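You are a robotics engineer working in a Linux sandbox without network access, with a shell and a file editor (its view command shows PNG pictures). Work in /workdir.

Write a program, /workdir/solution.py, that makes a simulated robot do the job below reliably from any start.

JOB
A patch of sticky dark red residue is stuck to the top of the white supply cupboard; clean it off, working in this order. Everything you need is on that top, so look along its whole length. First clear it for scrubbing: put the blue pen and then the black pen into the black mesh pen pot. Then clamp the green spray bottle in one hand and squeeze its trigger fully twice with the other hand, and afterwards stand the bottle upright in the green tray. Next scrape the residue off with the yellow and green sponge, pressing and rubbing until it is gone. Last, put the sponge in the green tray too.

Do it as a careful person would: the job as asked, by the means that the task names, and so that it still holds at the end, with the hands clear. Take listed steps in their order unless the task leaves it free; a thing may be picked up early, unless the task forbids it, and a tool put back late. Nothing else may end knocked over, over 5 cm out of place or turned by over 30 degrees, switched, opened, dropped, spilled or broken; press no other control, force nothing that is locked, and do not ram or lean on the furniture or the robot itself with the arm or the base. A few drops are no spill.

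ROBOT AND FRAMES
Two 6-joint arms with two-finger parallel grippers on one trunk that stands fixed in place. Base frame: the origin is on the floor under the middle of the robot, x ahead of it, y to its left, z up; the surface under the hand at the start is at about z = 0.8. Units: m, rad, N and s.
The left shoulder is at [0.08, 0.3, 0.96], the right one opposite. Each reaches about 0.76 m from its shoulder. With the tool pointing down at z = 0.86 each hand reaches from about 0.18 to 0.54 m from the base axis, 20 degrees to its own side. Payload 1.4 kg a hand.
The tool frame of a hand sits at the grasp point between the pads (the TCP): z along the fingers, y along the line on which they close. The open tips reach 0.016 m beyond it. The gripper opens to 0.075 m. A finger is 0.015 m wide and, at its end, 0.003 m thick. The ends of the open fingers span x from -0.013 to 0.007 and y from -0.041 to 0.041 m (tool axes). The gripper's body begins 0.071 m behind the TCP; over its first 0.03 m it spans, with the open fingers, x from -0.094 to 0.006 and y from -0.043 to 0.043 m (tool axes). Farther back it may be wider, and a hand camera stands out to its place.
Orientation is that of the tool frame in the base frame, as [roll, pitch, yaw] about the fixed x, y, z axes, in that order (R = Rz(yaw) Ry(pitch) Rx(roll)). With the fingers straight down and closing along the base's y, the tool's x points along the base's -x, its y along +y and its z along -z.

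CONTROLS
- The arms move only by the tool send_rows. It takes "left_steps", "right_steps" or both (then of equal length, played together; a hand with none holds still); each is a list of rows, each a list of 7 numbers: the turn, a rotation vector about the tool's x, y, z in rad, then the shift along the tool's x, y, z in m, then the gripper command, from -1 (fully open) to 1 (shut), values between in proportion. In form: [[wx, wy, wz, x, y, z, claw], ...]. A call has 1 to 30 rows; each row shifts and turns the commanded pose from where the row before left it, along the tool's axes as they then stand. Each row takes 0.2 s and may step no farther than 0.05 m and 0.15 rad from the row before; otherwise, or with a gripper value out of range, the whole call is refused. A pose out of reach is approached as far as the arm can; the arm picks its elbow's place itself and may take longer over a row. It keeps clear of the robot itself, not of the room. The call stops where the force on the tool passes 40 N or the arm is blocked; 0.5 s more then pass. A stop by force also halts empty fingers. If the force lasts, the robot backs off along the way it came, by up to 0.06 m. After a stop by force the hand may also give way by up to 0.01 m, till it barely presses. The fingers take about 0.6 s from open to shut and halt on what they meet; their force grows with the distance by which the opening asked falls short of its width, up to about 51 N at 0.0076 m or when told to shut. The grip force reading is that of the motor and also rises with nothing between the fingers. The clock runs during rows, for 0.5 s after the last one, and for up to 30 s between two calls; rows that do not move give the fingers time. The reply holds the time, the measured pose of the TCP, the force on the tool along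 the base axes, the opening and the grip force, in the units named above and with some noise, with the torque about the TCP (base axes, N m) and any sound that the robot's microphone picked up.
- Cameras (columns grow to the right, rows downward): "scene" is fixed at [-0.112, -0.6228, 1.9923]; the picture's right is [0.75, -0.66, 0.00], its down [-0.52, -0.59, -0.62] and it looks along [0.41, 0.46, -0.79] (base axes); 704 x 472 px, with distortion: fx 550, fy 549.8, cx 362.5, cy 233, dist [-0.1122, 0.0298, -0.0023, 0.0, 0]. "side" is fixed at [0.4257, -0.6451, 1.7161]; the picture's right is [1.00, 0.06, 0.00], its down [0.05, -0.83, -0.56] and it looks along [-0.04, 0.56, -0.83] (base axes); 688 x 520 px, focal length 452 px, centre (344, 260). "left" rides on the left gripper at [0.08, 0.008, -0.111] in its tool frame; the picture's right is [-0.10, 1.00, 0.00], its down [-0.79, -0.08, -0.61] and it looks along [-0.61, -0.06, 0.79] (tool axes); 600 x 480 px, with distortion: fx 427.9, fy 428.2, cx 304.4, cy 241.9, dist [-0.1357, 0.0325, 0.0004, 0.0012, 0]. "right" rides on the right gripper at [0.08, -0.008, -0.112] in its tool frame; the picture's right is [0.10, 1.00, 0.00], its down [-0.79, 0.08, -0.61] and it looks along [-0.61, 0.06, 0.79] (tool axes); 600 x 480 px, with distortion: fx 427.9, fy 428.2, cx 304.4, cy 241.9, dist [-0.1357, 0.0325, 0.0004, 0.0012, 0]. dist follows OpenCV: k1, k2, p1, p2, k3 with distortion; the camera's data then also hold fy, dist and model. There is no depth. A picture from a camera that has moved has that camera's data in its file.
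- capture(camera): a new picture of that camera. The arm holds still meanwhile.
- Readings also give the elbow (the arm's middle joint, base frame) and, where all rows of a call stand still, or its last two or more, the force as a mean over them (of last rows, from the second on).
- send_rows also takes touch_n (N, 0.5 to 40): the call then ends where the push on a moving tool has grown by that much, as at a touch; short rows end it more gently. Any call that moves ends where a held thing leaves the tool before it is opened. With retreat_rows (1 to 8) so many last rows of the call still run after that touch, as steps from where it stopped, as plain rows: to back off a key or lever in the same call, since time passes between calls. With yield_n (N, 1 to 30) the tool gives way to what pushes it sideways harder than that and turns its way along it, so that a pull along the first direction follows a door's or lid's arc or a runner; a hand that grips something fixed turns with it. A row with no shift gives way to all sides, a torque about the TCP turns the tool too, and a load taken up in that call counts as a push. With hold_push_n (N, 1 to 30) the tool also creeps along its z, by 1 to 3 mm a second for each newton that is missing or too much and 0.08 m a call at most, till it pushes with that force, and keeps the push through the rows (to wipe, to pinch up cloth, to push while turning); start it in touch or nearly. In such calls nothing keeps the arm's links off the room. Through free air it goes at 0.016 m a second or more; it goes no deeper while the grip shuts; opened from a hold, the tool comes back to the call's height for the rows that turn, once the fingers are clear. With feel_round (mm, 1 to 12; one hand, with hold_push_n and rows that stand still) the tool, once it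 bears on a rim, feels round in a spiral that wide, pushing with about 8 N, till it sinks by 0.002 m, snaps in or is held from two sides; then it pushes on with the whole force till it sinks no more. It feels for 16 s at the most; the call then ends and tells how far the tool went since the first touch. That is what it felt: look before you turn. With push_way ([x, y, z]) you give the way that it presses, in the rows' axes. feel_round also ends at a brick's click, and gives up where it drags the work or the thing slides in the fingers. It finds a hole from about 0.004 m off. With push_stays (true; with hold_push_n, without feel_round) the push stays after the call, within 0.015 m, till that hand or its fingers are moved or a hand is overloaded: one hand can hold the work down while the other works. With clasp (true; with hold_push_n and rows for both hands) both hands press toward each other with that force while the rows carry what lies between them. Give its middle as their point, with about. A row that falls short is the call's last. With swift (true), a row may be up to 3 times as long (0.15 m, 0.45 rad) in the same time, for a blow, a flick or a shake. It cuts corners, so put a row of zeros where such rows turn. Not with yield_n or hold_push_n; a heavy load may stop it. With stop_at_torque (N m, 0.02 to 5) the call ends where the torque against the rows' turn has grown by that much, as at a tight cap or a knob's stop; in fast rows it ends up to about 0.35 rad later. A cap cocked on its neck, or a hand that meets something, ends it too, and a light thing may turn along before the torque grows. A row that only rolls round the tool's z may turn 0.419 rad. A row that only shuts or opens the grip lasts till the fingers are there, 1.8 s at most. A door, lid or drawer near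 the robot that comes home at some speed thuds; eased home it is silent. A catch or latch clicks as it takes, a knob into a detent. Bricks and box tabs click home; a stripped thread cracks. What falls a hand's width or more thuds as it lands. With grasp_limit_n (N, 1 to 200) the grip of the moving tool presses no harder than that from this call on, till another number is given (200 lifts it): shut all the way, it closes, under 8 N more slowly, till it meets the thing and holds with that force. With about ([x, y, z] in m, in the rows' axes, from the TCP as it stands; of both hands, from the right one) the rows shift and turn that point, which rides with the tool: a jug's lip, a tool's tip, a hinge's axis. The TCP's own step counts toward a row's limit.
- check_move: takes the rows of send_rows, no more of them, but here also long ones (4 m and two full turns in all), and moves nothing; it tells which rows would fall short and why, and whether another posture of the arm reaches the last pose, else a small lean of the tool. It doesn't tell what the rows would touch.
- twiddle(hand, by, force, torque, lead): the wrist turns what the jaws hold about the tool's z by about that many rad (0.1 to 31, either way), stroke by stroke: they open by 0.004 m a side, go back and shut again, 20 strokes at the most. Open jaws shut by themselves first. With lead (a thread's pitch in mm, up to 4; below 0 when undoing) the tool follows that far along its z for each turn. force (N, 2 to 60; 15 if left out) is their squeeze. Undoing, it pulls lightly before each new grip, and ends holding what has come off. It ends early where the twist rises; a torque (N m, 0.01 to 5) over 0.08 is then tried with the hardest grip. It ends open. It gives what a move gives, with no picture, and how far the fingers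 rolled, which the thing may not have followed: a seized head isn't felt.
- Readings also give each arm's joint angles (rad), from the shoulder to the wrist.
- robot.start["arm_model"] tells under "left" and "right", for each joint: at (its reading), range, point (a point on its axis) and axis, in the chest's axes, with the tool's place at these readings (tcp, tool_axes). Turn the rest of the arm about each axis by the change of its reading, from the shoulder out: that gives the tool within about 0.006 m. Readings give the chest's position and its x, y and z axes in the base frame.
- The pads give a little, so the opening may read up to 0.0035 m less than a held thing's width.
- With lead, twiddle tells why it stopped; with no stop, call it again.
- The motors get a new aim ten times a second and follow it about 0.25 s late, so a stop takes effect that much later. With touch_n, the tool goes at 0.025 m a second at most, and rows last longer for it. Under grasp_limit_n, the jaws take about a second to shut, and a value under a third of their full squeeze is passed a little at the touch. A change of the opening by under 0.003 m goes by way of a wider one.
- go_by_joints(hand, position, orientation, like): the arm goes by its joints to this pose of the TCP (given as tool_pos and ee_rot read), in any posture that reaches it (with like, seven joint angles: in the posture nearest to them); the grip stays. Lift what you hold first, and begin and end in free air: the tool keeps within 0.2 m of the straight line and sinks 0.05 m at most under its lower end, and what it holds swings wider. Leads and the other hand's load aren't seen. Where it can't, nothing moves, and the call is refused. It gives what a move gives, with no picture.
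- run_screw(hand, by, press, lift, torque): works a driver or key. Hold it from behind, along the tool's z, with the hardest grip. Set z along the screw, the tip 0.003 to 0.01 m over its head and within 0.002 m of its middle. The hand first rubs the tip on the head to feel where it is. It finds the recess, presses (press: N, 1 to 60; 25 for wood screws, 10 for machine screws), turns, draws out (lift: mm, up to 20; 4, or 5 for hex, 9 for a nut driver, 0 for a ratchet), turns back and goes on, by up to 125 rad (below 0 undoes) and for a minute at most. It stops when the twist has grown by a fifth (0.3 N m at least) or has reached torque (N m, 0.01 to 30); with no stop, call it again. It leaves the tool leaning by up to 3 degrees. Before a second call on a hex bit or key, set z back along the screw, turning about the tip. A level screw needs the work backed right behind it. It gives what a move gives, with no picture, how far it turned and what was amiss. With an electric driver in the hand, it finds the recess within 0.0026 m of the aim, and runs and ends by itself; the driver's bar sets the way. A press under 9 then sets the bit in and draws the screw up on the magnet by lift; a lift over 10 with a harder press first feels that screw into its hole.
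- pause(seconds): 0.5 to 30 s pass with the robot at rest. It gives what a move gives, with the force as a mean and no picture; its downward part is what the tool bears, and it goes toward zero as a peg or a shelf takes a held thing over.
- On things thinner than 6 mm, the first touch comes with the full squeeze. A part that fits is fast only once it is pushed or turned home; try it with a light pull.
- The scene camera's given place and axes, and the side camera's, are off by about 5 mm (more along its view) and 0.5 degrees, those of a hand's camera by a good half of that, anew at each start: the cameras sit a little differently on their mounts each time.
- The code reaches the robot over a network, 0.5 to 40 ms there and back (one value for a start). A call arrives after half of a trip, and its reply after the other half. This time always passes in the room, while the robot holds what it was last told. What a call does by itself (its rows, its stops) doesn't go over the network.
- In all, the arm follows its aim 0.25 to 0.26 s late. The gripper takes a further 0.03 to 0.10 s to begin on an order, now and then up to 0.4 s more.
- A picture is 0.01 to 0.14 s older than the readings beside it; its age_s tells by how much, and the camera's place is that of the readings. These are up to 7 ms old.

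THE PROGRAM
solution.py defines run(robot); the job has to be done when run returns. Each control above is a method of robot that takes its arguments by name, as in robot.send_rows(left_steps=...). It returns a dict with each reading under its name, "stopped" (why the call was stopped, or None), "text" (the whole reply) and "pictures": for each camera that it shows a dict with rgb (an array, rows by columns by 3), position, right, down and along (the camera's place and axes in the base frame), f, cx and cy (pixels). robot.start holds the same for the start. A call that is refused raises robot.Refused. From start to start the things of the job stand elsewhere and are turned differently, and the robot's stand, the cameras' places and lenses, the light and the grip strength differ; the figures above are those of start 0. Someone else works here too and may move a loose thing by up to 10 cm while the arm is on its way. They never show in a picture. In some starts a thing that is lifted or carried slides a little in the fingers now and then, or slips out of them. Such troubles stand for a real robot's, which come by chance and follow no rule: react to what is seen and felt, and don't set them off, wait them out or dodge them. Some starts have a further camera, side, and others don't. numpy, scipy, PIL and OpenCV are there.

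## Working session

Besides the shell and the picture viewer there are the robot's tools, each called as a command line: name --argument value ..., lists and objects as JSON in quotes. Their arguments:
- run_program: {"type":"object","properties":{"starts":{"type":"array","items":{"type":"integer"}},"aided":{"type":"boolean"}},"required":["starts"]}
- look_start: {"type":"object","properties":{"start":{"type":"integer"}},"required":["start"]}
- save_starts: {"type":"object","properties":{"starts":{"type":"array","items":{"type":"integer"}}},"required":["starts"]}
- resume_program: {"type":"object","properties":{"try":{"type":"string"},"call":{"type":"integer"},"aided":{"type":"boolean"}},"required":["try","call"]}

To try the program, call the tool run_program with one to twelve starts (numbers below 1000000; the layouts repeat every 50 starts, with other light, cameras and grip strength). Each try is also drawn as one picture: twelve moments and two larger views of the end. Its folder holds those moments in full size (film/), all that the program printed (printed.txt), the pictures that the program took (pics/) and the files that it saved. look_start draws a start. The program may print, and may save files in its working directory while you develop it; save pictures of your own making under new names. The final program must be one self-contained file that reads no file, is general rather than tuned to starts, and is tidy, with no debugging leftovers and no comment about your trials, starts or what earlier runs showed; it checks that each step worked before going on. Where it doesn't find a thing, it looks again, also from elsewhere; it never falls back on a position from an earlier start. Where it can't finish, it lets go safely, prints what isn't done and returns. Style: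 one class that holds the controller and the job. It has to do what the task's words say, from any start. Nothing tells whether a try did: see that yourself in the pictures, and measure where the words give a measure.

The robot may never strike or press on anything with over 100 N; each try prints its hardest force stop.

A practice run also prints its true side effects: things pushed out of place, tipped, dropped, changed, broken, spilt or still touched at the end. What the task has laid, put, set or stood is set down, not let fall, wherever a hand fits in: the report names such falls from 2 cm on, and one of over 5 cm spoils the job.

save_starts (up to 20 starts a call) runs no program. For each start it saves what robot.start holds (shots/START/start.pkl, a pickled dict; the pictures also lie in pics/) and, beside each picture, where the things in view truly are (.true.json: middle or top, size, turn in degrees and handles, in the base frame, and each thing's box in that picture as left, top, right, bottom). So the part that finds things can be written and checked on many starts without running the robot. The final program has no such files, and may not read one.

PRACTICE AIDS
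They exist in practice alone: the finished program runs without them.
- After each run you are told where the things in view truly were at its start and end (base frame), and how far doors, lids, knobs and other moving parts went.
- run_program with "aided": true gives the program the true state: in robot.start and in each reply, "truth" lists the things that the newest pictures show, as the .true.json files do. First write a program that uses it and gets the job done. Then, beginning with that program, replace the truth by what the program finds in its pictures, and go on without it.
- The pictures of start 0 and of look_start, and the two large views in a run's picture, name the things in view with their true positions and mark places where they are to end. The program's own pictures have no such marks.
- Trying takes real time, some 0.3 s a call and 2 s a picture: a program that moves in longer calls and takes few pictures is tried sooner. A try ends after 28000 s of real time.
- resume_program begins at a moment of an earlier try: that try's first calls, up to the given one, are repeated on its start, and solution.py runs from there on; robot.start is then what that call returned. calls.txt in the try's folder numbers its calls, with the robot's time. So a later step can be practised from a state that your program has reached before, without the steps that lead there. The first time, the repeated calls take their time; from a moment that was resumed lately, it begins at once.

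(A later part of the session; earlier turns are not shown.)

```bash
cd /workdir; cat src/d_job.py
```

```text
    # ------------------------------------------------------------ finding, taking and leaving things

    def draw(self, count, *ranges):
        """Random numbers from each of these ranges."""
        return [self.rng.uniform(low, high, count) for low, high in ranges]

    def empty(self, hand):
        return hand not in self.holder.values()

    def glance(self, wanted=()):
        """Look with the fixed cameras; the names of the things seen."""
        return set().union(*(self.look(camera, wanted) for camera in self.cameras))

    def survey(self, hand, x, y, size, wanted=()):
        """Look with a hand at the top round a point."""
        points = (x, y, TOP) + size * np.mgrid[-1:1:7j, -0.8:0.8:5j, 0:1].reshape(3, -1).T
        if 'bottle' in wanted:
            points = np.vstack([points, np.linspace((x, y, TOP), (x, y, TOP + 0.23), 25)])
        return self.inspect(hand, points, 0.3 + size, wanted)

    def tour(self, spots=(), wanted=(), hands=SIDES):
        """Look with the hands at these spots (x, y, size), then all along the top; yields what each look sees."""
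        for x, y, size in [*spots, *((0.52, y, 0.18) for y in (0.0, 0.25, -0.35, -0.1, 0.3, 0.1, -0.3, -0.15))]:
            hand = max(filter(self.empty, hands), key=lambda hand: SIDES[hand] * (y + 0.12))
            yield self.survey(hand, x, y, size, wanted)

    def find(self, name, hands=SIDES):
        """Look until a hand's camera has seen a thing, first where it was last seen."""
        spots = [(*self.pose(name)[:2, 3], size) for size in (0.08, 0.14)] if name in self.places else []
        require(any(name in seen for seen in self.tour(spots, [name], hands)), f'the {name} is not to be found')

    def rate_grip(self, hand, poses, name, opening=FULL_OPENING):
        """The cost of grips on a thing together with that of the way in; more for those already tried in vain."""
        bare = hand_spheres(opening)
        cost = sum(self.rate(hand, poses @ shift(0, 0, -back), (name, 'arm', 'top'), bare) for back in (0, 0.07))
        for tried in (pose for by, pose in self.tried if by == hand):
            cost += 0.6 * ramp(np.linalg.norm(between(tried, poses) * (1, 1, 1, 10, 10, 10), axis=-1), 0.6, 0)
        return cost

    def rate_carrying(self, hand, name, poses, grip):
        """The cost of holding a thing at these poses."""
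        balls = np.array(BULK[name.split()[-1]])
        room = (gaps(carry(poses, balls[:, :3]), self.obstacles([name])) - balls[:, 3]).min(-1)
        return (self.rate(hand, poses @ grip, (name, 'arm', 'top'), hand_spheres(0.045))
                + np.where(room > 0.003, 2 * ramp(room, 0.025, 0), np.inf))

    def reach_for(self, hand, name, grip, opening=FULL_OPENING):
        """Bring the open fingers round a thing, looking on the way to see that it is still there."""
        planned = self.pose(name)

        def check():
            seen = name in self.look(hand, [name]) or name in self.glance()
            require(seen or self.failures > 1, f'the {name} is not seen at its place')
            require(not moved(planned, self.pose(name)), f'the {name} has moved')

        if self.view.camera != hand and name not in self.holder:
            self.find(name, [hand])
        self.tried.append((hand, planned @ grip))
        self.park(OTHER[hand])
        self.opening[hand] = opening
        self.travel(hand, self.aim(hand, planned @ grip @ shift(0, 0, -0.07)))
        check()
        self.glide(hand, self.pose(name) @ grip @ shift(0, 0, -0.036))
        check()
        self.glide(hand, self.pose(name) @ grip @ shift(0, 0, -0.031), 0.3)
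        self.settle(hand)
        self.glide(hand, self.pose(name) @ grip, 0.3)
        check()

    def clasp(self, hand, name, widths):
        """Count a thing as held if the fingers have stopped at its width."""
        require(widths[0] < self.reply[hand + '_opening'] < widths[1], f'the fingers missed the {name}')
        grip = np.linalg.inv(self.tool(hand)) @ self.pose(name)
        grip = turn(2, np.arctan(-grip[1, 0] / grip[0, 0])) @ grip
        grip[1, 3] *= name == 'bottle'
        self.holder[name] = hand
        self.assume(name, grip, GRIPPED)
        self.check_grips()

    def bring(self, name, pose, pace=0.4):
        """Move a held thing straight to a pose."""
        self.glide(self.holder[name], pose @ np.linalg.inv(self.in_hand(name)), pace)

    def carry_to(self, name, pose):
        """Move a held thing to a pose round all obstacles."""
        hand = self.holder[name]
        self.travel(hand, self.aim(hand, pose @ np.linalg.inv(self.in_hand(name))), 0.8)

    def set_down(self, name, pose, opening=FULL_OPENING):
        """Lower a held thing onto a spot until it no longer follows the hand down, let go and draw back."""
        hand = self.holder[name]
        self.bring(name, shift(0, 0, 0.003) @ pose, 0.25)
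        self.load[hand], self.trim[hand] = NO_LOAD, np.zeros(6)
        for depth in np.arange(0.004, 0.035, 0.005):
            self.bring(name, shift(0, 0, -depth) @ pose, 0.25)
            if self.pose(name)[2, 3] > pose[2, 3] - depth + 0.005:
                break
        self.follow(hand, self.joints(hand)[None])
        self.forget_grip(name, self.at_rest(name), NUDGED)
        self.grip(hand, opening)
        self.back_off(hand, 0.07, 0.02)

    def lay_down(self, name):
        """Set a held thing down on a free spot nearby."""
        hand, rest = self.holder[name], self.at_rest(name)
        x, y, yaw = self.draw(2000, EASY, (-0.35, 0.22), (-np.pi, np.pi))
        poses = shift(x, y, rest[2, 3]) @ turn(2, yaw)
        cost = self.rate_carrying(hand, name, poses, np.linalg.inv(self.in_hand(name)))
        cost += 3 * np.hypot(x - rest[0, 3], y - rest[1, 3])
        require(np.isfinite(cost.min()), f'no room to set the {name} down')
        self.park(OTHER[hand])
        self.carry_to(name, shift(0, 0, 0.03) @ poses[cost.argmin()])
        self.set_down(name, poses[cost.argmin()], PEN_OPENING if 'pen' in name else FULL_OPENING)

    def back_off(self, hand, back, up):
        """Draw the hand back along its fingers and upward, as far as the arm allows."""
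        tool = self.frames(hand, self.target[hand])[-1]
        for far, high in ((1, 1), (1, 0.5), (0.6, 1), (1, 0), (0.6, 0.5), (0.3, 0.3)):
            pose = shift(0, 0, up * high) @ tool @ shift(0, 0, -back * far)
            if slack(self.straight(hand, pose))[5:].min() > 0.02:
                return self.glide(hand, pose)

    # ------------------------------------------------------------ the pens

    def pen_spots(self, count, others):
        """Poses of a pen that stands in the pot, x pointing down and z toward the robot, with their costs."""
        pot = self.pose('pot')[:3, 3]
        swing, lean, sway, aside = self.draw(count, (-0.9, 0.9), (-0.1, 0.42), (-0.12, 0.12), (-0.023, 0.023))
        poses = (shift(*pot) @ turn(2, np.arctan2(pot[1] - 0.3, pot[0] - 0.06) + swing) @ shift(0, aside, 0.055)
                 @ turn(0, sway) @ turn(1, np.pi / 2 + lean) @ turn(0, np.pi) @ shift(-0.027, 0, 0))
        line = carry(poses, np.linspace((-0.02, 0, 0), (0.072, 0, 0), 12))
        room = 0.032 - np.linalg.norm(line[..., :2] - pot[:2], axis=-1).max(1)
        for name in others:
            room = np.minimum(room, gaps(line, [block(self.pose(name), rod(-0.07, 0.07, 0.001))]).min(1) - 0.009)
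        return poses, 2 * np.abs(lean - 0.15) + 2 * np.abs(sway) + 0.3 * np.abs(swing) + 200 * np.maximum(0.02 - room, 0)

    def pen_grips(self, hand, name, along, tilt):
        """Grips this far from a lying pen's middle: in its own frame, in that of the gripped end, and their costs."""
        end, tilt, roll, along = self.draw(3000, (-1, 1), tilt, (-0.15, 0.15), along)
        held = (shift(-along, 0, self.fingertips - 0.005) @ turn(0, np.pi + roll) @ turn(1, tilt)
                @ shift(0, 0, -0.016))
        grips = turn(2, np.pi * (end < 0)) @ held
        cost = self.rate_grip(hand, self.pose(name) @ grips, name, PEN_OPENING)
        return grips, held, cost + 4 * np.abs(roll) + np.abs(tilt - 0.15)

    def potting_grip(self, name):
        """The left hand's best grip near one end of a pen from which it can be stood in the pot, and its cost."""
        grips, held, cost = self.pen_grips('left', name, (0.038, 0.044), (-0.35, 0.5))
        spots, spot_costs = self.pen_spots(300, ())
        options = [(cost[k] + np.min(spot_costs + self.rate('left', spots @ held[k], (*THINGS, 'tuft', 'arm'))), k)
                   for k in np.argsort(cost)[:200:5]]
        least, k = min(options)
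        note('pen grip', least)
        return grips[k], least

    def shifting_grip(self, name):
        """The hand and grip by which to move a pen, a pose at which it is easier to take, and the cost."""
        easy = shift(-0.04, 0, -0.005) @ turn(0, np.pi) @ shift(0, 0, -0.016)
        x, y, yaw = self.draw(400, EASY, (0, 0.22), (-np.pi, np.pi))
        poses = shift(x, y, TOP + 0.005) @ turn(2, yaw)
        after = np.minimum(*(self.rate_grip('left', poses @ turn(2, end) @ easy, name, 0.05) for end in (0, np.pi)))
        options = []
        for hand in SIDES:
            grips, _, cost = self.pen_grips(hand, name, (-0.045, 0.045), (-0.9, 0.5))
            for k in np.argsort(cost)[:120:12]:
                total = cost[k] + np.minimum(after, 4) + self.rate_carrying(hand, name, poses, grips[k])
                options.append((hand, grips[k], poses[total.argmin()], total.min()))
        return min(options, key=lambda option: option[3])

    def pen_ends(self, name):
        """The turn from a held pen's own frame to one with x toward its longer end and z toward the palm."""
        pen = self.in_hand(name)
        axis = pen[:3, 0] * np.sign(pen[:3, 0] @ pen[:3, 3])
        side = np.cross(axis, (0, 0, 1))
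        side /= np.linalg.norm(side)
        change = np.eye(4)
        change[:3, :3] = np.array([axis, side, np.cross(axis, side)]) @ pen[:3, :3]
        return change

    def lift_pen(self, hand, name, grip):
        self.reach_for(hand, name, grip, PEN_OPENING)
        width = self.grip(hand, 0, grasp_limit_n=25)
        if not 0.005 < width < 0.014:  # the tips have either caught on the top or passed over the pen
            self.fingertips += 0.003 if width > 0.005 else -0.0015
        self.clasp(hand, name, (0.005, 0.014))
        self.back_off(hand, 0.01, 0.035)
        self.look(hand)

    def take_pen(self, name):
        """Get a pen into the left hand by one end, if need be by laying it somewhere else first."""
        for _ in range(3):
            self.find(name)
            grip, cost = self.potting_grip(name)
            hand, other_grip, pose, other_cost = self.shifting_grip(name) if cost > 3 else (None, None, None, cost)
            require(np.isfinite(min(cost, other_cost)), f'no grip on the {name}')
            if cost < other_cost + 1:
                return self.lift_pen('left', name, grip)
            note('shift pen', hand, pose[:2, 3], other_cost)
            self.lift_pen(hand, name, other_grip)
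            self.carry_to(name, shift(0, 0, 0.03) @ pose)
            self.set_down(name, pose, PEN_OPENING)
        raise RuntimeError(f'no grip on the {name}')

    def pot_pen(self, name):
        """Stand a pen in the pot and let go of it."""
        hand = 'left'
        if name in self.holder and self.failures > 2 or self.holder.get(name) == 'right':
            self.lay_down(name)
        if name in self.holder:
            self.find('pot')
            self.park(OTHER[hand])
        else:
            self.take_pen(name)
        spots, cost = self.pen_spots(3000, self.potted)
        grip = self.pen_ends(name) @ np.linalg.inv(self.in_hand(name))
        cost += self.rate(hand, spots @ grip, ['tuft'], hand_spheres(0.025))
        cost += self.rate(hand, spots @ shift(-0.135, 0, 0) @ grip, ['tuft'])
        require(np.isfinite(cost.min()), 'the pot is out of reach')
        note(name, 'spot', cost.min())
        pot, spot = self.pose('pot'), spots[cost.argmin()]

        def over_pot(height):
            return shift(*(self.pose('pot') - pot)[:3, 3]) @ spot @ shift(-height, 0, 0) @ self.pen_ends(name)

        self.carry_to(name, over_pot(0.135))
        self.look(hand)
        self.glance(['pot'])
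        require(np.linalg.norm((self.pose('pot') - pot)[:3, 3]) < 0.02, 'the pot has moved')
        self.bring(name, over_pot(0.1))
        self.settle(hand)
        self.bring(name, over_pot(0), 0.3)
        if 'pot' not in self.look(hand) and 'pot' not in self.glance():
            self.bring(name, over_pot(0.135))
            raise RuntimeError('the pot is not round the pen')
        self.forget_grip(name, self.pose(name), LEANING)
        self.potted.append(name)
        self.grip(hand, 0.025)
        self.back_off(hand, 0.05, 0.05)

    def stow_pen(self, name):
        """Get a pen into the pot and see that it is there; if it lies on the top instead, it is fetched again."""
        if name not in self.potted:
            self.pot_pen(name)
        points = self.pose('pot')[:3, 3] + 0.04 * np.mgrid[-1:2, -1:2, 0:4].reshape(3, -1).T
        for _ in range(3):
            self.inspect('left', points, 0.28)
            if all(self.search_pot(self.view, pen) for pen in self.potted):
                return
        note('pen not seen in pot')
        if any(self.search(self.view, name) for _ in self.tour()):
            self.potted.remove(name)
            raise RuntimeError(f'the {name} missed the pot')

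    # ------------------------------------------------------------ the bottle

    def head_grips(self, pitch, from_front=False):
        """Grips on the spray head from behind or from the nozzle's side, the fingers pitched downward."""
        return shift(0, 0, 0.207) @ turn(2, np.pi * from_front) @ turn(1, np.pi / 2 + pitch) @ shift(0, 0, -0.002)

    def trigger_grips(self, hand, pitch):
        """Grips from the side with one finger before the trigger and one behind the neck."""
        return (shift(0.015, 0, 0.162) @ turn(2, -SIDES[hand] * np.pi / 2) @ turn(1, np.pi / 2 + pitch)
                @ shift(0, 0, -0.006))

    def best_way(self, hand, grip, start, ends, cost):
        """The number of the cheapest of these poses to which the bottle can be carried straight, and its cost."""
        for k in np.argsort(cost)[:60:3]:
            way = start @ grip @ pose_of(np.linspace(0.2, 1, 12)[:, None] * between(start @ grip, ends[k] @ grip))
            if np.isfinite(cost[k] + self.rate_carrying(hand, 'bottle', way @ np.linalg.inv(grip), grip).max()):
                return k, cost[k]
        return 0, np.inf

    def raised_bottle(self):
        """The bottle's pose when it is lifted just clear of the top, or of the tray if it is over that."""
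        return resting(self.pose('bottle'), TOP + (0.075 if self.in_tray('bottle', 0.04) else 0.025))

    def squeezing_place(self, hand, grip):
        """Where this hand should hold the bottle, the other hand's grip on the trigger there, and the cost."""
< truncated lines 280-284 >
...d], poses @ grips, 'bottle')
        cost += 2 * np.hypot(x - start[0, 3], y - start[1, 3]) + 2 * np.abs(pitch + 0.2)
        k, least = self.best_way(hand, grip, start, poses, cost)
        return poses[k], grips[k], least

    def bottle_place(self, hand, grip):
        """Where in the tray this hand should stand the bottle, leaving room on the right, and the cost."""
        tray = self.pose('tray')
        x, y, yaw = self.draw(1200, (-0.06, 0.06), (-0.09, 0.09), (-0.4, 1.2))
        x, y, _ = carry(tray, np.c_[x, y, 0 * x]).T
        poses = shift(x, y, TOP + 0.003) @ turn(2, -SIDES[hand] * yaw)
        cost = self.rate_grip(hand, poses @ grip, 'bottle') + 0.2 * np.abs(yaw - 0.4)
        cost += sum(self.rate_carrying(hand, 'bottle', shift(0, 0, up) @ poses, grip) for up in (0.005, 0.072))
        cost += 12 * np.maximum(tray[1, 3] + 0.06 - y, 0)
        return poses[cost.argmin()], cost.min()

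    def bottle_grip(self):
        """The cheapest hand and grip from behind with which the rest can be done with the bottle, and the cost."""
        options = []
        for hand in SIDES:
            for pitch in (0.2, 0.35, 0.5):
                grip = self.head_grips(pitch)
                cost = self.rate_grip(hand, (self.pose('bottle') @ grip)[None], 'bottle')[0] + abs(pitch - 0.5)
                cost += self.rate_carrying(hand, 'bottle', self.raised_bottle()[None], grip)[0]
                if np.isfinite(cost):
                    cost += self.bottle_place(hand, grip)[1]
                    cost += self.squeezing_place(hand, grip)[2] if self.squeezes < 2 else 0
                options.append((hand, grip, cost))
        note('bottle grips', np.array([o[2] for o in options]))
        return min(options, key=lambda option: option[2])

    def turn_bottle(self):
        """Take the bottle as it can be reached, and stand it down with its nozzle more away from the robot."""
        start, options = self.raised_bottle(), []
        for hand in SIDES:
            for grip in (self.head_grips(pitch, front) for pitch in (0.3, 0.55, 0.8) for front in (False, True)):
                cost = self.rate_grip(hand, (self.pose('bottle') @ grip)[None], 'bottle')[0]
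                if np.isfinite(cost):
                    x, y, yaw = self.draw(600, EASY, (-0.08, 0.08), (-np.pi, np.pi))
                    poses = shift(x, y, start[2, 3]) @ turn(2, yaw)
                    cost += (self.rate_carrying(hand, 'bottle', shift(0, 0, TOP + 0.01 - start[2, 3]) @ poses, grip)
                             + self.rate_grip(hand, shift(0, 0, TOP - start[2, 3]) @ poses @ grip, 'bottle')
                             + 3 * np.abs(yaw + 0.7).clip(0.3).clip(None, np.abs(yaw - 0.7).clip(0.3) + 0.1))
                    k, least = self.best_way(hand, grip, start, poses, cost)
                    options.append((hand, grip, poses[k], least))
        hand, grip, pose, cost = min(options, key=lambda option: option[3], default=(None, None, None, np.inf))
        require(np.isfinite(cost), 'no grip on the bottle')
        note('turn bottle', hand, heading(start), heading(pose), cost)
        self.lift_bottle(hand, grip)
        self.bring('bottle', pose)
        self.stand_bottle(resting(pose, TOP))

    def lift_bottle(self, hand, grip):
        self.reach_for(hand, 'bottle', grip)
        raised = self.raised_bottle()
        self.grip(hand, 0, grasp_limit_n=200)
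        self.clasp(hand, 'bottle', (0.02, 0.03))
        self.load[hand] = (0, 0, 6.0), carry(self.in_hand('bottle'), [(0, 0, 0.07)])[0]
        self.bring('bottle', raised, 0.3)
        self.look(hand)

    def take_bottle(self):
        """Get the bottle into one hand with its nozzle pointing away; that hand and its grip."""
        for _ in range(3):
            if 'bottle' in self.holder:
                return self.holder['bottle'], np.linalg.inv(self.in_hand('bottle'))
            self.find('bottle')
            hand, grip, cost = self.bottle_grip()
            if cost < 4:
                self.lift_bottle(hand, grip)
            else:
                self.turn_bottle()
        raise RuntimeError('no grip on the bottle')

    def stand_bottle(self, pose):
        hand = self.holder['bottle']
        self.bring('bottle', shift(0, 0, 0.015) @ pose, 0.3)
        self.look(hand)
        self.glance()
        self.set_down('bottle', pose)

    def squeeze(self):
        """Hold the bottle in one hand and pinch its trigger with the other until it has gone all the way twice."""
        if self.squeezes == 2:
            return
        hand, grip = self.take_bottle()
        other = OTHER[hand]
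        pose, pinch, cost = self.squeezing_place(hand, grip)
        require(np.isfinite(cost), 'no room to squeeze the trigger')
        self.bring('bottle', pose)
        self.settle(hand, 0.005)
        self.look(hand)
        self.reach_for(other, 'bottle', pinch)
        while self.squeezes < 2:
            width = self.grip(other, 0, grasp_limit_n=200)
            full = 'click' in self.reply['text'] or 0.047 < width < 0.0545
            note('squeeze', width, 'click' in self.reply['text'])
            self.squeezes += full
            self.grip(other, FULL_OPENING)
            require(full, 'the trigger was not squeezed fully')
        self.back_off(other, 0.07, 0)
        self.park(other)

    def check_tray(self):
        if 'tray' not in self.glance(['tray']):
            self.find('tray')

    def stow_bottle(self):
        hand, grip = self.take_bottle()
        self.look(hand)
        self.check_tray()
        self.park(OTHER[hand])
        spot, cost = self.bottle_place(hand, grip)
        require(np.isfinite(cost), 'the tray is out of reach')
        note('bottle spot', spot[:3, 3], cost)
        tray = self.pose('tray')
        self.bring('bottle', resting(self.pose('bottle'), TOP + 0.075))
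        self.bring('bottle', shift(0, 0, 0.072) @ spot)
        self.glance()
        require(not moved(tray, self.pose('tray')), 'the tray has moved')
        self.stand_bottle(spot)
        self.find('bottle')
        require(self.in_tray('bottle'), 'the bottle is not in the tray')

    # ------------------------------------------------------------ the sponge

    def take_sponge(self, hand):
        if 'sponge' in self.holder:
            return
        self.find('sponge')
        flipped, tilt = self.draw(300, (-1, 1), (0.1, 0.6))
        grips = (turn(2, np.pi * (flipped < 0)) @ shift(0, 0, 0.009) @ turn(0, np.pi) @ turn(1, -tilt)
                 @ shift(0.003, 0, -0.016))
        cost = self.rate_grip(hand, self.pose('sponge') @ grips, 'sponge') + 4 * np.abs(tilt - 0.5)
        require(np.isfinite(cost.min()), 'no grip on the sponge')
        self.reach_for(hand, 'sponge', grips[cost.argmin()])
        self.grip(hand, 0, grasp_limit_n=11)
        self.clasp(hand, 'sponge', (0.02, 0.066))
        self.back_off(hand, 0, 0.04)

    def sponge_poses(self, x, y, z, yaw, tilt=0):
        """Poses of the held sponge with the hand's camera toward the robot when the yaw is zero."""
        return shift(x, y, z) @ turn(2, yaw) @ turn(1, -tilt) @ turn(2, np.pi * (self.in_hand('sponge')[0, 0] > 0))

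    def find_residue(self):
        grid = np.mgrid[AREA[0, 0]:self.wall():0.002, AREA[0, 1]:AREA[1, 1]:0.002].T
        fixed = (self.look(camera) for camera in self.cameras)
        for _ in chain(fixed, self.tour()):
            redness = self.redness(grid, 0.002)
            count, labels, stats, _ = cv2.connectedComponentsWithStats((redness > 0.4).astype(np.uint8))
            if count > 1 and stats[1:, 4].max() > 100:
                return grid[labels == 1 + stats[1:, 4].argmax()].mean(0)
        raise RuntimeError('the residue is not to be found')

    def marks(self, hand):
        """The points round the residue's place at which this hand's camera still sees red."""
        grid = self.residue + np.mgrid[-0.085:0.085:0.001, -0.115:0.115:0.001].T
        wanted = np.linalg.norm((grid - self.residue) / (0.07, 0.09), axis=-1) < 1
        unseen, red = wanted.copy(), np.zeros(wanted.shape, bool)
        for _ in range(4):
            points = grid[unseen][::unseen.sum() // 40 + 1]
            self.inspect(hand, np.c_[points, np.full(len(points), TOP)], 0.3)
            redness = self.redness(grid, 0.001)
            shown = ~np.isnan(redness)
            if shown.any():
                red |= redness > max(0.025, 7 * np.median(np.abs(redness[shown] - np.median(redness[shown]))))
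            unseen &= ~shown
            note('marks', red.sum(), float(np.nanmax(redness)) if shown.any() else 0, unseen.sum() / wanted.sum())
            if unseen.sum() < 0.03 * wanted.sum():
                break
        self.park(hand)
        require(unseen.sum() < 0.25 * wanted.sum(), 'the scrubbed place cannot be seen')
        return grid[red]

    def rub(self, hand, centre, strokes):
        """Press the sponge on the top round a point and rub it from side to side by these amounts."""
        grip, reach = np.linalg.inv(self.in_hand('sponge')), max(strokes)
        x, y, yaw = self.draw(800, (-0.03, 0.01), (-0.01, 0.01), (-0.5, 0.5))
        poses = self.sponge_poses(centre[0] + x, centre[1] + y, TOP, yaw)
        cost = 40 * np.hypot(x, y) + 0.5 * np.abs(yaw)
        cost += sum(self.rate_carrying(hand, 'sponge', poses @ shift(0, side * reach, 0), grip) for side in (-1, 1))
        require(np.isfinite(cost.min()), 'the residue is out of reach')
        pose, point, drag = poses[cost.argmin()], self.in_hand('sponge')[:3, 3], 0.8 * PRESS
        self.carry_to('sponge', shift(0, 0, 0.03) @ pose)
        self.bring('sponge', pose, 0.3)
        self.load[hand] = (0, 0, -PRESS), point
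        self.bring('sponge', pose)
        for number, stroke in enumerate(strokes):
            side = (-1) ** number
            goal, way = pose @ shift(0, side * stroke, 0), side * pose[:3, 1]
            self.load[hand] = drag * way - (0, 0, PRESS), point
            self.bring('sponge', goal, 0.5)
            behind = way @ (goal - self.pose('sponge'))[:3, 3]
            drag = np.clip(drag + 100 * behind, 0, 2 * PRESS)
        self.load[hand] = NO_LOAD
        self.bring('sponge', resting(self.pose('sponge'), TOP))
        self.back_off(hand, 0, 0.035)

    def scrub(self):
        hand = 'right'
        if self.residue is None:
            self.residue = self.find_residue()
        self.take_sponge(hand)
        centre = self.residue
        for _ in range(8):
            self.rub(hand, centre, [0.008] * 8 + [0.02] * 6 + [0.035] * 6)
            self.carry_to('sponge', self.sponge_poses(self.residue[0] - 0.02, self.residue[1] - 0.19, TOP + 0.04, 0))
            marks = self.marks(OTHER[hand])
            if len(marks) < 4:
                return
            some = marks[::len(marks) // 200 + 1]
            near = np.linalg.norm((some[:, None] - some) / (0.035, 0.025), axis=-1) < 1
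            centre = some[near[near.sum(1).argmax()]].mean(0)
        raise RuntimeError('some residue stays')

    def stow_sponge(self):
        hand = 'right'
        self.take_sponge(hand)
        self.check_tray()
        self.park(OTHER[hand])
        tray, grip = self.pose('tray'), np.linalg.inv(self.in_hand('sponge'))
        x, y, yaw, tilt = self.draw(4000, (-0.06, 0.06), (-0.09, 0.09), (-0.8, 1.2), (0, 0.5))
        x, y, _ = carry(tray, np.c_[x, y, 0 * x]).T
        poses = self.sponge_poses(x, y, TOP + 0.003 + 0.04 * np.sin(tilt), yaw, tilt)
        cost = 3 * tilt + self.rate_grip(hand, poses @ grip, 'sponge')
        cost += sum(self.rate_carrying(hand, 'sponge', shift(0, 0, up) @ poses, grip) for up in (0, 0.07))
        require(np.isfinite(cost.min()), 'no room for the sponge in the tray')
        spot = poses[cost.argmin()]
        note('sponge spot', spot[:3, 3], tilt[cost.argmin()], cost.min())
        self.carry_to('sponge', shift(0, 0, 0.07) @ spot)
        self.glance()
        require(not moved(tray, self.pose('tray')), 'the tray has moved')
        self.set_down('sponge', spot)
        self.find('sponge')
        require(self.in_tray('sponge'), 'the sponge is not in the tray')

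    # ------------------------------------------------------------ the job

    def get_ready(self):
        """Raise the hands out of the cameras' way and find the things that stand up from the top."""
        for hand in SIDES:
            if self.tool(hand)[2, 3] < TOP + 0.15:
                self.back_off(hand, 0, 0.09)
                self.follow(hand, np.linspace(self.target[hand], [self.target[hand][0], 0, 1.5, 1.2, 0, 0], 30))
            self.park(hand)
        self.glance()
        for name in ('bottle', 'tray', 'pot'):
            if name not in self.places:
                self.find(name)
        for hand in ('right', 'left'):
            self.survey(hand, 0.5, 0.2 * SIDES[hand] - 0.05, 0.18)
        self.back = self.wall()

    def recover(self):
        """After a setback, take the hands and what they hold out of contact."""
        self.reply = self.robot.pause(seconds=0.5)
        self.check_grips()
        for hand in filter(self.empty, SIDES):
            self.grip(hand, max(self.opening[hand], min(self.reply[hand + '_opening'] + 0.03, FULL_OPENING)))
            if self.gauge(hand)(self.joints(hand)) < 0.02:
                self.back_off(hand, 0.07, 0.01)
        for name, hand in list(self.holder.items()):
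            if name == 'sponge':
                self.load[hand] = NO_LOAD
            for _ in range(3):
                if self.gauge(hand)(self.joints(hand)) < 0.012:
                    self.back_off(hand, 0, 0.04)

    def attempt(self, *steps):
        """Do these steps; whether that went without a setback."""
        try:
            for step in steps:
                step()
        except (RuntimeError, self.robot.Refused) as trouble:
            print('setback:', trouble)
            note('SETBACK', trouble)
            return False
        return True

    def work(self):
        steps = [('finding the things', self.get_ready),
                 ('the blue pen into the pot', lambda: self.stow_pen('blue pen')),
                 ('the black pen into the pot', lambda: self.stow_pen('black pen')),
                 ('two squeezes of the trigger', self.squeeze),
                 ('the bottle into the tray', self.stow_bottle),
                 ('scrubbing off the residue', self.scrub),
                 ('the sponge into the tray', self.stow_sponge)]
        while steps and self.failures < TRIES:
            if self.attempt(steps[0][1]):
                steps, self.failures, self.tried = steps[1:], 0, []
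            else:
                self.failures += 1
                if not self.attempt(self.recover):
                    self.attempt(self.recover)
        for name in list(self.holder):
            self.attempt(lambda: self.lay_down(name))
        for hand in SIDES:
            self.attempt(lambda: self.park(hand))
        print('not done: ' + '; '.join(title for title, _ in steps) if steps else 'all done')
```

```bash
cd /workdir; cat src/a_head.py
```

```text
"""Clear the cupboard top, work the spray bottle and scrub off the residue.

Things are found by fitting the outlines of simple solid models to the pictures. One
Kalman filter holds their places together with the errors of the arms and cameras, so
every look both locates a thing and calibrates the hand that is about to take it.
Poses are 4x4 matrices in the base frame; most helpers also take stacks of them.
"""
from itertools import chain
from types import SimpleNamespace

import cv2
import numpy as np
from scipy.spatial.transform import Rotation

TOP = 0.8                                   # height of the cupboard top
AREA = np.array([[0.24, -0.56], [0.80, 0.44]])  # where things are looked for
EASY = (0.41, 0.48)                         # how far ahead things are put down in passing
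SIDES = {'left': 1.0, 'right': -1.0}
OTHER = {'left': 'right', 'right': 'left'}
FULL_OPENING, PEN_OPENING = 0.075, 0.03
TRIES = 8                                   # attempts at each step of the job
PRESS = 6.0                                 # N with which the sponge is pressed on

# Uncertainties of a pose: three of its turn (rad) and three of its place (m).
ANYWHERE = (0.002, 0.002, 0.5, 0.05, 0.05, 0.0005)
NUDGED = (0.002, 0.002, 0.15, 0.015, 0.015, 0.0005)
GRIPPED = (0.03, 0.05, 0.03, 0.004, 0.002, 0.004)
SLIPPED = (0.03, 0.2, 0.03, 0.012, 0.002, 0.012)
LEANING = (0.1, 0.1, 0.1, 0.006, 0.006, 0.004)


def require(condition, trouble):
    if not condition:
        raise RuntimeError(trouble)


# ---------------------------------------------------------------- poses

def turn(axis, angle):
    """A turn about x, y or z (axis 0, 1 or 2)."""
    pose = np.tile(np.eye(4), np.shape(angle) + (1, 1))
    i, j = (axis + 1) % 3, (axis + 2) % 3
    pose[..., i, i] = pose[..., j, j] = np.cos(angle)
    pose[..., j, i] = np.sin(angle)
    pose[..., i, j] = -pose[..., j, i]
    return pose


def shift(x, y, z):
    offset = np.stack(np.broadcast_arrays(x, y, z), -1)
    pose = np.tile(np.eye(4), offset.shape[:-1] + (1, 1))
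    pose[..., :3, 3] = offset
    return pose


def pose_of(twist):
    """The pose given by a rotation vector and a shift."""
    twist = np.array(twist, float)
    pose = shift(twist[..., 3], twist[..., 4], twist[..., 5])
    rotation = Rotation.from_rotvec(twist[..., :3].reshape(-1, 3)).as_matrix()
    pose[..., :3, :3] = rotation.reshape(twist.shape[:-1] + (3, 3))
    return pose


def between(start, end):
    """The rotation vector and shift that lead from one pose to another, in the first one's axes."""
    pose = np.linalg.inv(start) @ end
    rotation = Rotation.from_matrix(pose[..., :3, :3].reshape(-1, 3, 3)).as_rotvec()
    return np.concatenate([rotation.reshape(pose.shape[:-2] + (3,)), pose[..., :3, 3]], -1)


def carry(pose, points):
    """Points, taken from a pose's own frame into the frame it is given in."""
    return np.asarray(points) @ np.swapaxes(pose[..., :3, :3], -1, -2) + pose[..., None, :3, 3]


def moved(before, after):
    """Whether two poses of a thing differ by more than the errors of seeing it."""
    change = between(before, after)
    return np.linalg.norm(change[:3]) > 0.25 or np.linalg.norm(change[3:]) > 0.025


def resting(pose, height):
    """A pose set level at this height."""
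    return shift(*pose[:2, 3], height) @ turn(2, heading(pose))


def pointing(origins, directions):
    """Poses whose x axes lie along these directions."""
    x, y, z = np.moveaxis(directions, -1, 0)
    return shift(*np.moveaxis(origins, -1, 0)) @ turn(2, np.arctan2(y, x)) @ turn(1, np.arctan2(-z, np.hypot(x, y)))


def heading(pose):
    return np.arctan2(pose[..., 1, 0], pose[..., 0, 0])


def wrap(angle):
    return (angle + np.pi) % (2 * np.pi) - np.pi


# ---------------------------------------------------------------- the arms

LOWEST = np.array([-2.0, -1.536, 0.55, -1.536, -1.536, -2.059])
HIGHEST = np.array([2.0, 2.059, 3.054, 1.536, 1.536, 2.059])
UPPER_ARM, FOREARM, KINK, WRIST = 0.264, np.hypot(0.245, 0.06), np.arctan2(0.06, 0.245), 0.074
TCP = shift(0.044, 0, 0.1663)
STIFFNESS = np.array([80, 80, 80, 10, 10, 10])                     # N m per rad
FRICTION = np.array([0.003, 0.004, 0.006, 0.005, 0.003, 0.003])    # how far a joint trails its command
NO_LOAD = np.zeros((2, 3))
PARKED = np.array([1.2, -0.5, 1.7, 1.0, 0, 0])


def arm_base(hand):
    return shift(0.06, 0.3 * SIDES[hand], 0.96)


def arm_frames(base, q):
    """The frames of upper arm, forearm, wrist, palm and tool."""
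    upper = base @ turn(2, q[..., 0]) @ shift(0.02, 0, 0) @ turn(1, q[..., 1])
    fore = upper @ shift(0, 0, UPPER_ARM) @ turn(1, q[..., 2])
    wrist = fore @ shift(-0.06, 0, 0.245) @ turn(1, q[..., 3])
    palm = wrist @ shift(0, 0, WRIST) @ turn(0, q[..., 4])
    return [upper, fore, wrist, palm, palm @ turn(2, q[..., 5]) @ TCP]


def forward(hand, q):
    return arm_frames(arm_base(hand), q)[-1]


def inverse(hand, pose):
    """The elbow-up joint angles for a tool pose; out of reach they pass the elbow's limit."""
    palm = np.linalg.inv(arm_base(hand)) @ pose @ np.linalg.inv(TCP)
    swing = np.arctan2(palm[..., 1, 3], palm[..., 0, 3])
    palm = turn(2, -swing) @ palm
    pitch = wrap(np.arctan2(palm[..., 0, 2], palm[..., 2, 2]) - 2.3) + 2.3
    out = palm[..., 0, 3] - 0.02 - WRIST * np.sin(pitch)
    up = palm[..., 2, 3] - WRIST * np.cos(pitch)
    cosine = (out ** 2 + up ** 2 - UPPER_ARM ** 2 - FOREARM ** 2) / (2 * UPPER_ARM * FOREARM)
    bend = np.arccos(np.clip(cosine, -1, 1))
    shoulder = np.arctan2(out, up) - np.arctan2(FOREARM * np.sin(bend), UPPER_ARM + FOREARM * np.cos(bend))
    return np.stack([swing, shoulder, bend + KINK, pitch - shoulder - bend - KINK,
                     np.arcsin(np.clip(-palm[..., 1, 2], -1, 1)),
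                     np.arctan2(palm[..., 1, 0], palm[..., 1, 1])], -1)


def slack(q):
    """How far the joints are from their nearest limit."""
    return np.minimum(q - LOWEST, HIGHEST - q).min(-1)


# Spheres (x, y, z, radius) that cover the robot, each in the frame of its link.
LINK_SPHERES = [np.array([(0, 0, z, 0.042) for z in (0.05, 0.1, 0.15, 0.2)] + [(0, 0, 0.264, 0.052)]),
                np.array([(-0.04, 0, 0.02, 0.045)] + [(-0.06, 0, z, 0.038) for z in (0.06, 0.11, 0.16, 0.2)]
                         + [(-0.06, 0, 0.245, 0.046)]),
                np.array([(-0.03, 0, 0.03, 0.04), (-0.066, 0, 0.074, 0.044)]),
                np.array([(0, 0, 0, 0.038)])]
PALM_SPHERES = np.array([(x, y, -0.084, 0.019) for x in (-0.01, -0.044, -0.078) for y in (-0.028, 0, 0.028)]
                        + [(x, 0, -0.123, 0.011) for x in (0, 0.02, 0.04, 0.06)]
                        + [(-0.044, 0, -0.115, 0.034), (-0.044, 0, -0.145, 0.034),
                           (-0.08, 0, -0.112, 0.022), (0.087, 0, -0.121, 0.024)])
FINGER_SPHERES = np.array([(-0.001, 0.002, 0.01, 0.007), (-0.002, 0.003, 0, 0.007), (-0.013, 0.003, -0.003, 0.007),
                           (-0.003, 0.006, -0.014, 0.009), (-0.021, 0.006, -0.015, 0.009)]
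                          + [(x, 0.009, -0.032, 0.011) for x in (-0.005, -0.022, -0.039)]
                          + [(x, 0.013, -0.055, 0.015) for x in (-0.008, -0.032, -0.056, -0.08)])
BEFORE_FINGERS = sum(map(len, LINK_SPHERES)) + len(PALM_SPHERES)
TRUNK_SPHERES = np.array([(-0.04, 0, z, 0.04) for z in np.arange(0.9, 1.5, 0.05)])


def hand_spheres(opening):
    finger = FINGER_SPHERES + (0, opening / 2, 0, 0)
    return np.vstack([PALM_SPHERES, finger, finger * (1, -1, 1, 1)])


# ---------------------------------------------------------------- shapes of things

GREEN, YELLOW, ORANGE, BLUE, DARK, PLAIN = range(6)
# Hue range (degrees) and least saturation of each colour, in white-balanced log ratios.
HUES = [(184, 246, 0.28), (262, 290, 0.42), (274, 312, 0.5), (104, 162, 0.23)]


def drum(*levels):
    """Corner points of a solid with elliptic sections, each (z, half length, half width)."""
    angles = np.linspace(0, 2 * np.pi, 24, endpoint=False)
    return np.vstack([np.c_[a * np.cos(angles), b * np.sin(angles), np.full(24, z)] for z, a, b in levels])


def rod(start, end, radius):
    return drum(*[(x, radius, radius) for x in np.linspace(start, end, 4)])[::3, [2, 0, 1]]


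def slab(length, width, bottom, top, rounding):
    angles = np.radians([a + b for a in (0, 90, 180, 270) for b in (1, 30, 60, 89)])
    rim = np.c_[np.cos(angles), np.sin(angles)]
    rim = np.sign(rim) * (length / 2 - rounding, width / 2 - rounding) + rounding * rim
    rim = np.vstack([rim, np.linspace(rim[3::4], np.roll(rim, -4, 0)[::4], 6)[1:-1].reshape(-1, 2)])
    return np.vstack([np.c_[rim, np.full(len(rim), z)] for z in (bottom, top)])


def plate(width, *profile):
    """Corner points of a solid with the given (x, z) profile."""
    return np.array([(x, y, z) for x, z in profile for y in (-width / 2, width / 2)])


def kind(parts, grain, symmetry, hull=None, clear=()):
    """A sort of thing: its convex coloured parts, the first being the one it is searched by; the
    grain of that search; the turn in degrees after which it looks the same; its hull, if it is
    see-through; and points beside it that are never dark."""
    return SimpleNamespace(parts=parts, grain=grain, turns=np.radians(np.arange(0, symmetry, 7.5)),
                           cover=parts if hull is None else [(DARK, hull)], clear=np.reshape(clear, (-1, 3)))


def gripper(opening):
    """The gripper as its own camera sees it."""
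    sections = np.array([[(0.005, 0, z), (0.005, thick, z), (back, 0, z), (back, thick / 3, z)]
                         for z, thick, back in ((0.0155, 0.003, -0.004), (0.009, 0.0045, -0.0115),
                                                (-0.012, 0.0085, -0.026), (-0.05, 0.0245, -0.053),
                                                (-0.064, 0.026, -0.062))]) + (0, opening / 2, 0)
    fingers = [(DARK, piece.reshape(-1, 3) * (1, side, 1))
               for side in (-1, 1) for piece in (sections[:3], sections[2:])]
    return kind(fingers + [(PLAIN, slab(0.024, 0.124, -0.085, -0.06, 0.002))], 0.001, 360)


PEN_ENDS = [(x, 0, 0) for x in (-0.095, -0.078, 0.078, 0.095)]
THINGS = {
    'tray': kind([(GREEN, slab(0.2, 0.26, 0, 0.05, 0.002))], 0.01, 180),
    'bottle': kind([(GREEN, drum((0.001, 0.038, 0.024), (0.008, 0.041, 0.026), (0.082, 0.041, 0.026),
                                (0.096, 0.037, 0.024), (0.143, 0.0135, 0.0135))),
                    (GREEN, drum((0.143, 0.013, 0.013), (0.164, 0.013, 0.013))),
                    (ORANGE, drum((0.164, 0.016, 0.016), (0.183, 0.016, 0.016))),
                    (ORANGE, drum((0.183, 0.01, 0.01), (0.195, 0.01, 0.01))),
                    (ORANGE, plate(0.014, (0.044, 0.207), (0.058, 0.207), (0.058, 0.222), (0.044, 0.222))),
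                    (ORANGE, plate(0.012, (0.033, 0.195), (0.041, 0.195), (0.0465, 0.175), (0.0385, 0.175))),
                    (ORANGE, plate(0.012, (0.0385, 0.175), (0.0465, 0.175), (0.044, 0.157), (0.038, 0.157))),
                    (PLAIN, plate(0.026, (-0.041, 0.195), (0.044, 0.195), (0.044, 0.225), (-0.035, 0.225))),
                    (PLAIN, plate(0.024, (-0.041, 0.195), (-0.018, 0.195), (-0.034, 0.183), (-0.041, 0.185)))],
                   0.004, 360),
    'sponge': kind([(GREEN, slab(0.09, 0.06, 0.024, 0.0315, 0.008)), (YELLOW, slab(0.09, 0.06, 0.001, 0.024, 0.008))],
                   0.004, 180),
    'wiper': kind([(BLUE, slab(0.112, 0.05, 0.006, 0.0275, 0.004))], 0.004, 180),
    'pot': kind([(DARK, drum((0, 0.039, 0.039), (0.008, 0.039, 0.039))),
                 (DARK, drum((0.093, 0.04, 0.04), (0.098, 0.04, 0.04)))],
                0.003, 1, drum((0, 0.04, 0.04), (0.098, 0.04, 0.04))),
    'blue pen': kind([(BLUE, rod(-0.061, 0.02, 0.0048)), (DARK, rod(0.02, 0.053, 0.005))], 0.0035, 360),
    'black pen': kind([(DARK, rod(-0.057, 0.057, 0.0049))], 0.0035, 180, clear=PEN_ENDS),
}
TUFT = [(DARK, drum((0.098, 0.04, 0.04), (0.135, 0.056, 0.056)))]   # where pens may stick out of the pot

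TRAY_WALLS = np.array([[(0.1, 0.13, 0), (0.094, -0.13, 0.05)], [(0.1, 0.13, 0), (-0.1, 0.124, 0.05)]])

# Spheres (x, y, z, radius) round the things that are carried.
BULK = {'pen': [(x, 0, 0, 0.006) for x in np.linspace(-0.065, 0.065, 9)],
        'sponge': [(x, y, 0.016, 0.017) for x in (-0.032, 0, 0.032) for y in (-0.017, 0.017)],
        'bottle': [(x, 0, z, 0.027) for x in (-0.017, 0.017) for z in (0.024, 0.055, 0.09)]
        + [(x, 0, 0.21, 0.016) for x in (-0.028, 0, 0.025, 0.045)] + [(0, 0, 0.135, 0.022), (0, 0, 0.172, 0.017)]}


def block(pose, corners, rounded=False):
    """The box round some points as an obstacle: its inverse pose, half sizes and corner radius."""
    low, high = np.min(corners, 0), np.max(corners, 0)
    radius = min(high[:2] - low[:2]) / 2 * rounded
    return np.linalg.inv(pose @ shift(*(low + high) / 2)), (high - low) / 2 - (radius, radius, 0), radius


def gaps(points, blocks):
    """The distance of each point from the nearest block."""
    poses, halves, radii = (np.array(column, np.float32) for column in zip(*blocks))
    flat = np.reshape(points, (-1, 3)).T.astype(np.float32)
    x, y, z = (np.abs(poses[:, k, :3] @ flat + poses[:, k, 3:]) - halves[:, k, None] for k in range(3))

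    def corner(a, b):
        return np.sqrt(np.maximum(a, 0) ** 2 + np.maximum(b, 0) ** 2) + np.minimum(np.maximum(a, b), 0)

    return corner(corner(x, y) - radii[:, None], z).min(0).reshape(np.shape(points)[:-1])


# ---------------------------------------------------------------- pictures

def camera_pose(picture):
    return np.vstack([np.transpose([picture[key] for key in ('right', 'down', 'along', 'position')]), (0, 0, 0, 1)])


def ramp(value, low, high):
    return np.clip((value - low) / (high - low), 0, 1)


def colour_maps(rgb):
    """How well each pixel of a white-balanced picture matches each colour, from 0 to 1."""
    smooth = cv2.GaussianBlur(rgb, (0, 0), 0.7)
    red, green, blue = np.moveaxis(np.log(smooth + 0.04), -1, 0)
    hue = np.degrees(np.arctan2(green - blue, green - red)) + 180
    saturation = np.hypot(red - green, blue - green)
    maps = [ramp(hue, low - 4, low + 4) * ramp(hue, high + 4, high - 4) * ramp(saturation, least - 0.1, least + 0.1)
            for low, high, least in HUES]
    darkness = np.interp(smooth.max(-1), (0.08, 0.3, 0.6), (1.3, 0.7, 0))
    maps.append(darkness * (1 - np.max([maps[GREEN], maps[BLUE]], 0)))
    return np.array(maps, np.float32)


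def project(view, points):
    """The pixels of points given in the camera's frame."""
    return view.centre + view.focal * points[..., :2] / np.maximum(points[..., 2:], 1e-3)


def sample(image, pixels):
    """Interpolated values of an image at a table of pixels; NaN outside it."""
    return cv2.remap(image, pixels.astype(np.float32), None, cv2.INTER_LINEAR, borderValue=(np.nan,) * 4)


def lookup(maps, colours, pixels):
    columns = np.clip(np.rint(pixels[..., 0]), 0, maps.shape[2] - 1).astype(int)
    rows = np.clip(np.rint(pixels[..., 1]), 0, maps.shape[1] - 1).astype(int)
    return maps[colours, rows, columns]


def silhouettes(view, parts, pose):
    """For each part in front of the camera, far ones first: depth, colour, outline points and their pixels."""
    found = []
    for colour, corners in parts:
        points = carry(pose, corners)
        ahead = points[:, 2] > np.maximum(0.01, 0.25 * np.abs(points[:, :2]).max(1))
        if ahead.sum() >= 4:
            pixels = project(view, points[ahead]).astype(np.float32)
            hull = cv2.convexHull(pixels, returnPoints=False)[:, 0]
            depth = np.linalg.norm(points.mean(0))
            found.append((depth, colour, corners[ahead][hull], pixels[hull]))
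    return sorted(found, key=lambda part: -part[0])


def fill(image, pixels, value):
    cv2.fillConvexPoly(image, np.rint(pixels * 8).astype(np.int32), value, shift=3)


def outline(view, parts, pose, spacing):
    """Points on the colour borders of a thing at a pose in the camera's frame, with their outward normals."""
    shapes = silhouettes(view, parts, pose)
    label = np.zeros((1,) + view.rgb.shape[:2], np.uint8)
    points, normals, owners = [np.zeros((0, 3))], [np.zeros((0, 2))], [np.zeros(0, int)]
    for number, (_, colour, corners, pixels) in enumerate(shapes, 1):
        fill(label[0], pixels, number)
        sides = np.roll(pixels, -1, 0) - pixels
        lengths = np.linalg.norm(sides, axis=1) + 1e-6
        ends = np.cumsum(lengths)
        if colour != PLAIN:
            along = np.arange(spacing / 2, ends[-1], max(spacing, ends[-1] / 150))
            side = np.searchsorted(ends, along)
            share = 1 - (ends[side] - along) / lengths[side]
            points.append(corners[side] + share[:, None] * (np.roll(corners, -1, 0) - corners)[side])
            normals.append(sides[side, ::-1] * (1, -1) / lengths[side, None])
            owners.append(np.full(len(side), number))
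    points, normals, owners = map(np.concatenate, (points, normals, owners))
    pixels = project(view, carry(pose, points))
    colours = np.array([-1] + [shape[1] for shape in shapes])
    inner, outer = (lookup(label, 0, pixels + step * normals) for step in (-1, 2.5))
    keep = (inner <= owners) & ((colours[outer] != colours[owners]) | (outer == owners))
    return SimpleNamespace(points=points[keep], pixels=pixels[keep], normals=normals[keep],
                           colours=colours[owners][keep], count=int(keep.sum()))


def sideways(radius, step):
    """A grid of shifts across a camera's view, short ones first."""
    steps = np.arange(-int(radius / step), int(radius / step) + 1) * step
    shifts = np.stack(np.meshgrid(steps, steps, 0), -1).reshape(-1, 3)
    return shifts[np.argsort(np.linalg.norm(shifts, axis=1))]


def best_shift(view, maps, thing, pose, shifts):
    """Of these shifts of a pose in the camera's frame, the one that lays the outline best on its colours."""
    grain = max(thing.grain * view.focal / max(carry(pose, thing.parts[0][1])[:, 2].mean(), 0.08), 1.5)
    rim = outline(view, thing.parts, pose, 2.5 * grain)
    if rim.count < 5:
        return SimpleNamespace(score=0, pose=pose, grain=grain)
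    pixels = project(view, carry(pose, rim.points) + shifts[:, None])
    inner, outer = (lookup(maps, rim.colours, pixels + side * grain * rim.normals) for side in (-1, 1))
    scores = np.nan_to_num(inner - outer, nan=0.1).mean(1)
    beyond = lookup(maps, DARK, project(view, carry(pose, thing.clear) + shifts[:, None]))
    scores -= 0.2 * np.nan_to_num(beyond, nan=0.2).sum(1)
    return SimpleNamespace(score=scores.max(), pose=shift(*shifts[scores.argmax()]) @ pose, grain=grain)


def edges(view, maps, rim, reach, unit=1.0):
    """How many pixels along each normal the matching edge lies (NaN if none), and which points are in sight."""
    steps = np.arange(-reach - 2, reach + 3)
    pixels = rim.pixels[:, None] + unit * steps[:, None] * rim.normals[:, None]
    member = lookup(maps, rim.colours[:, None], pixels)
    contrast = member[:, :-4] - member[:, 4:]
    rgb = sample(view.rgb, pixels)
    slope = np.nan_to_num(np.linalg.norm(rgb[:, 2:] - rgb[:, :-2], axis=-1))
    score = slope[:, 1:-1] * (contrast > 0.25) * np.nan_to_num(contrast) / (1 + (steps[2:-2] / reach) ** 2)
    best, rows = score.argmax(1), np.arange(rim.count)
    before, peak, after = (slope[rows, best + k] for k in range(3))
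    fine = np.clip((after - before) / np.maximum(4 * peak - 2 * before - 2 * after, 1e-6), -1, 1)
    return np.where(score[rows, best] > 0, unit * (best - reach + fine), np.nan), ~np.isnan(contrast[:, reach])


def fit_outline(view, maps, parts, prior, spread, pose, reach):
    """Refine a pose in the camera's frame on the picture's edges, given a prior pose and its covariance."""
    prior_weight = np.linalg.inv(spread)
    unit = np.clip(0.0006 * view.focal / np.linalg.norm(carry(pose, parts[0][1]).mean(0)), 1, 2.5)
    for reach in np.rint(np.geomspace(max(reach / unit, 3), 3, 7)).astype(int):
        rim = outline(view, parts, pose, 3)
        if rim.count < 10:
            return None
        offsets, in_sight = edges(view, maps, rim, reach, unit)
        x, y, z = carry(pose, rim.points).T
        slopes = np.c_[rim.normals, -(rim.normals[:, 0] * x + rim.normals[:, 1] * y) / z] @ pose[:3, :3]
        slopes = np.c_[np.cross(rim.points, slopes), slopes] * view.focal / z[:, None]
        noise = np.hypot(0.8, 0.0006 * view.focal / z)
        found = ~np.isnan(offsets)
        offsets, step = np.nan_to_num(offsets), np.zeros(6)
        for scale in unit * reach / np.arange(1, 4):
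            weights = found / noise ** 2 / (1 + ((offsets - slopes @ step) / np.maximum(scale, noise)) ** 2) ** 2
            weights *= min(1, 25 / max(found.sum(), 1))
            weight = slopes.T * weights @ slopes + prior_weight
            step = np.linalg.solve(weight, slopes.T * weights @ offsets - prior_weight @ between(prior, pose))
        pose = pose @ pose_of(step)
    errors = np.where(found, np.abs(offsets - slopes @ step), np.inf)
    support, rough = ((errors < limit).sum() / max((in_sight | (errors < limit)).sum(), 10)
                      for limit in (1.3 * noise, np.maximum(1.3 * noise, 0.003 * view.focal / z)))
    change = between(prior, pose)
    return SimpleNamespace(pose=pose, spread=np.linalg.inv(weight), surprise=change @ prior_weight @ change,
                           support=support, rough=rough, seen=in_sight.mean(), count=in_sight.sum())
```

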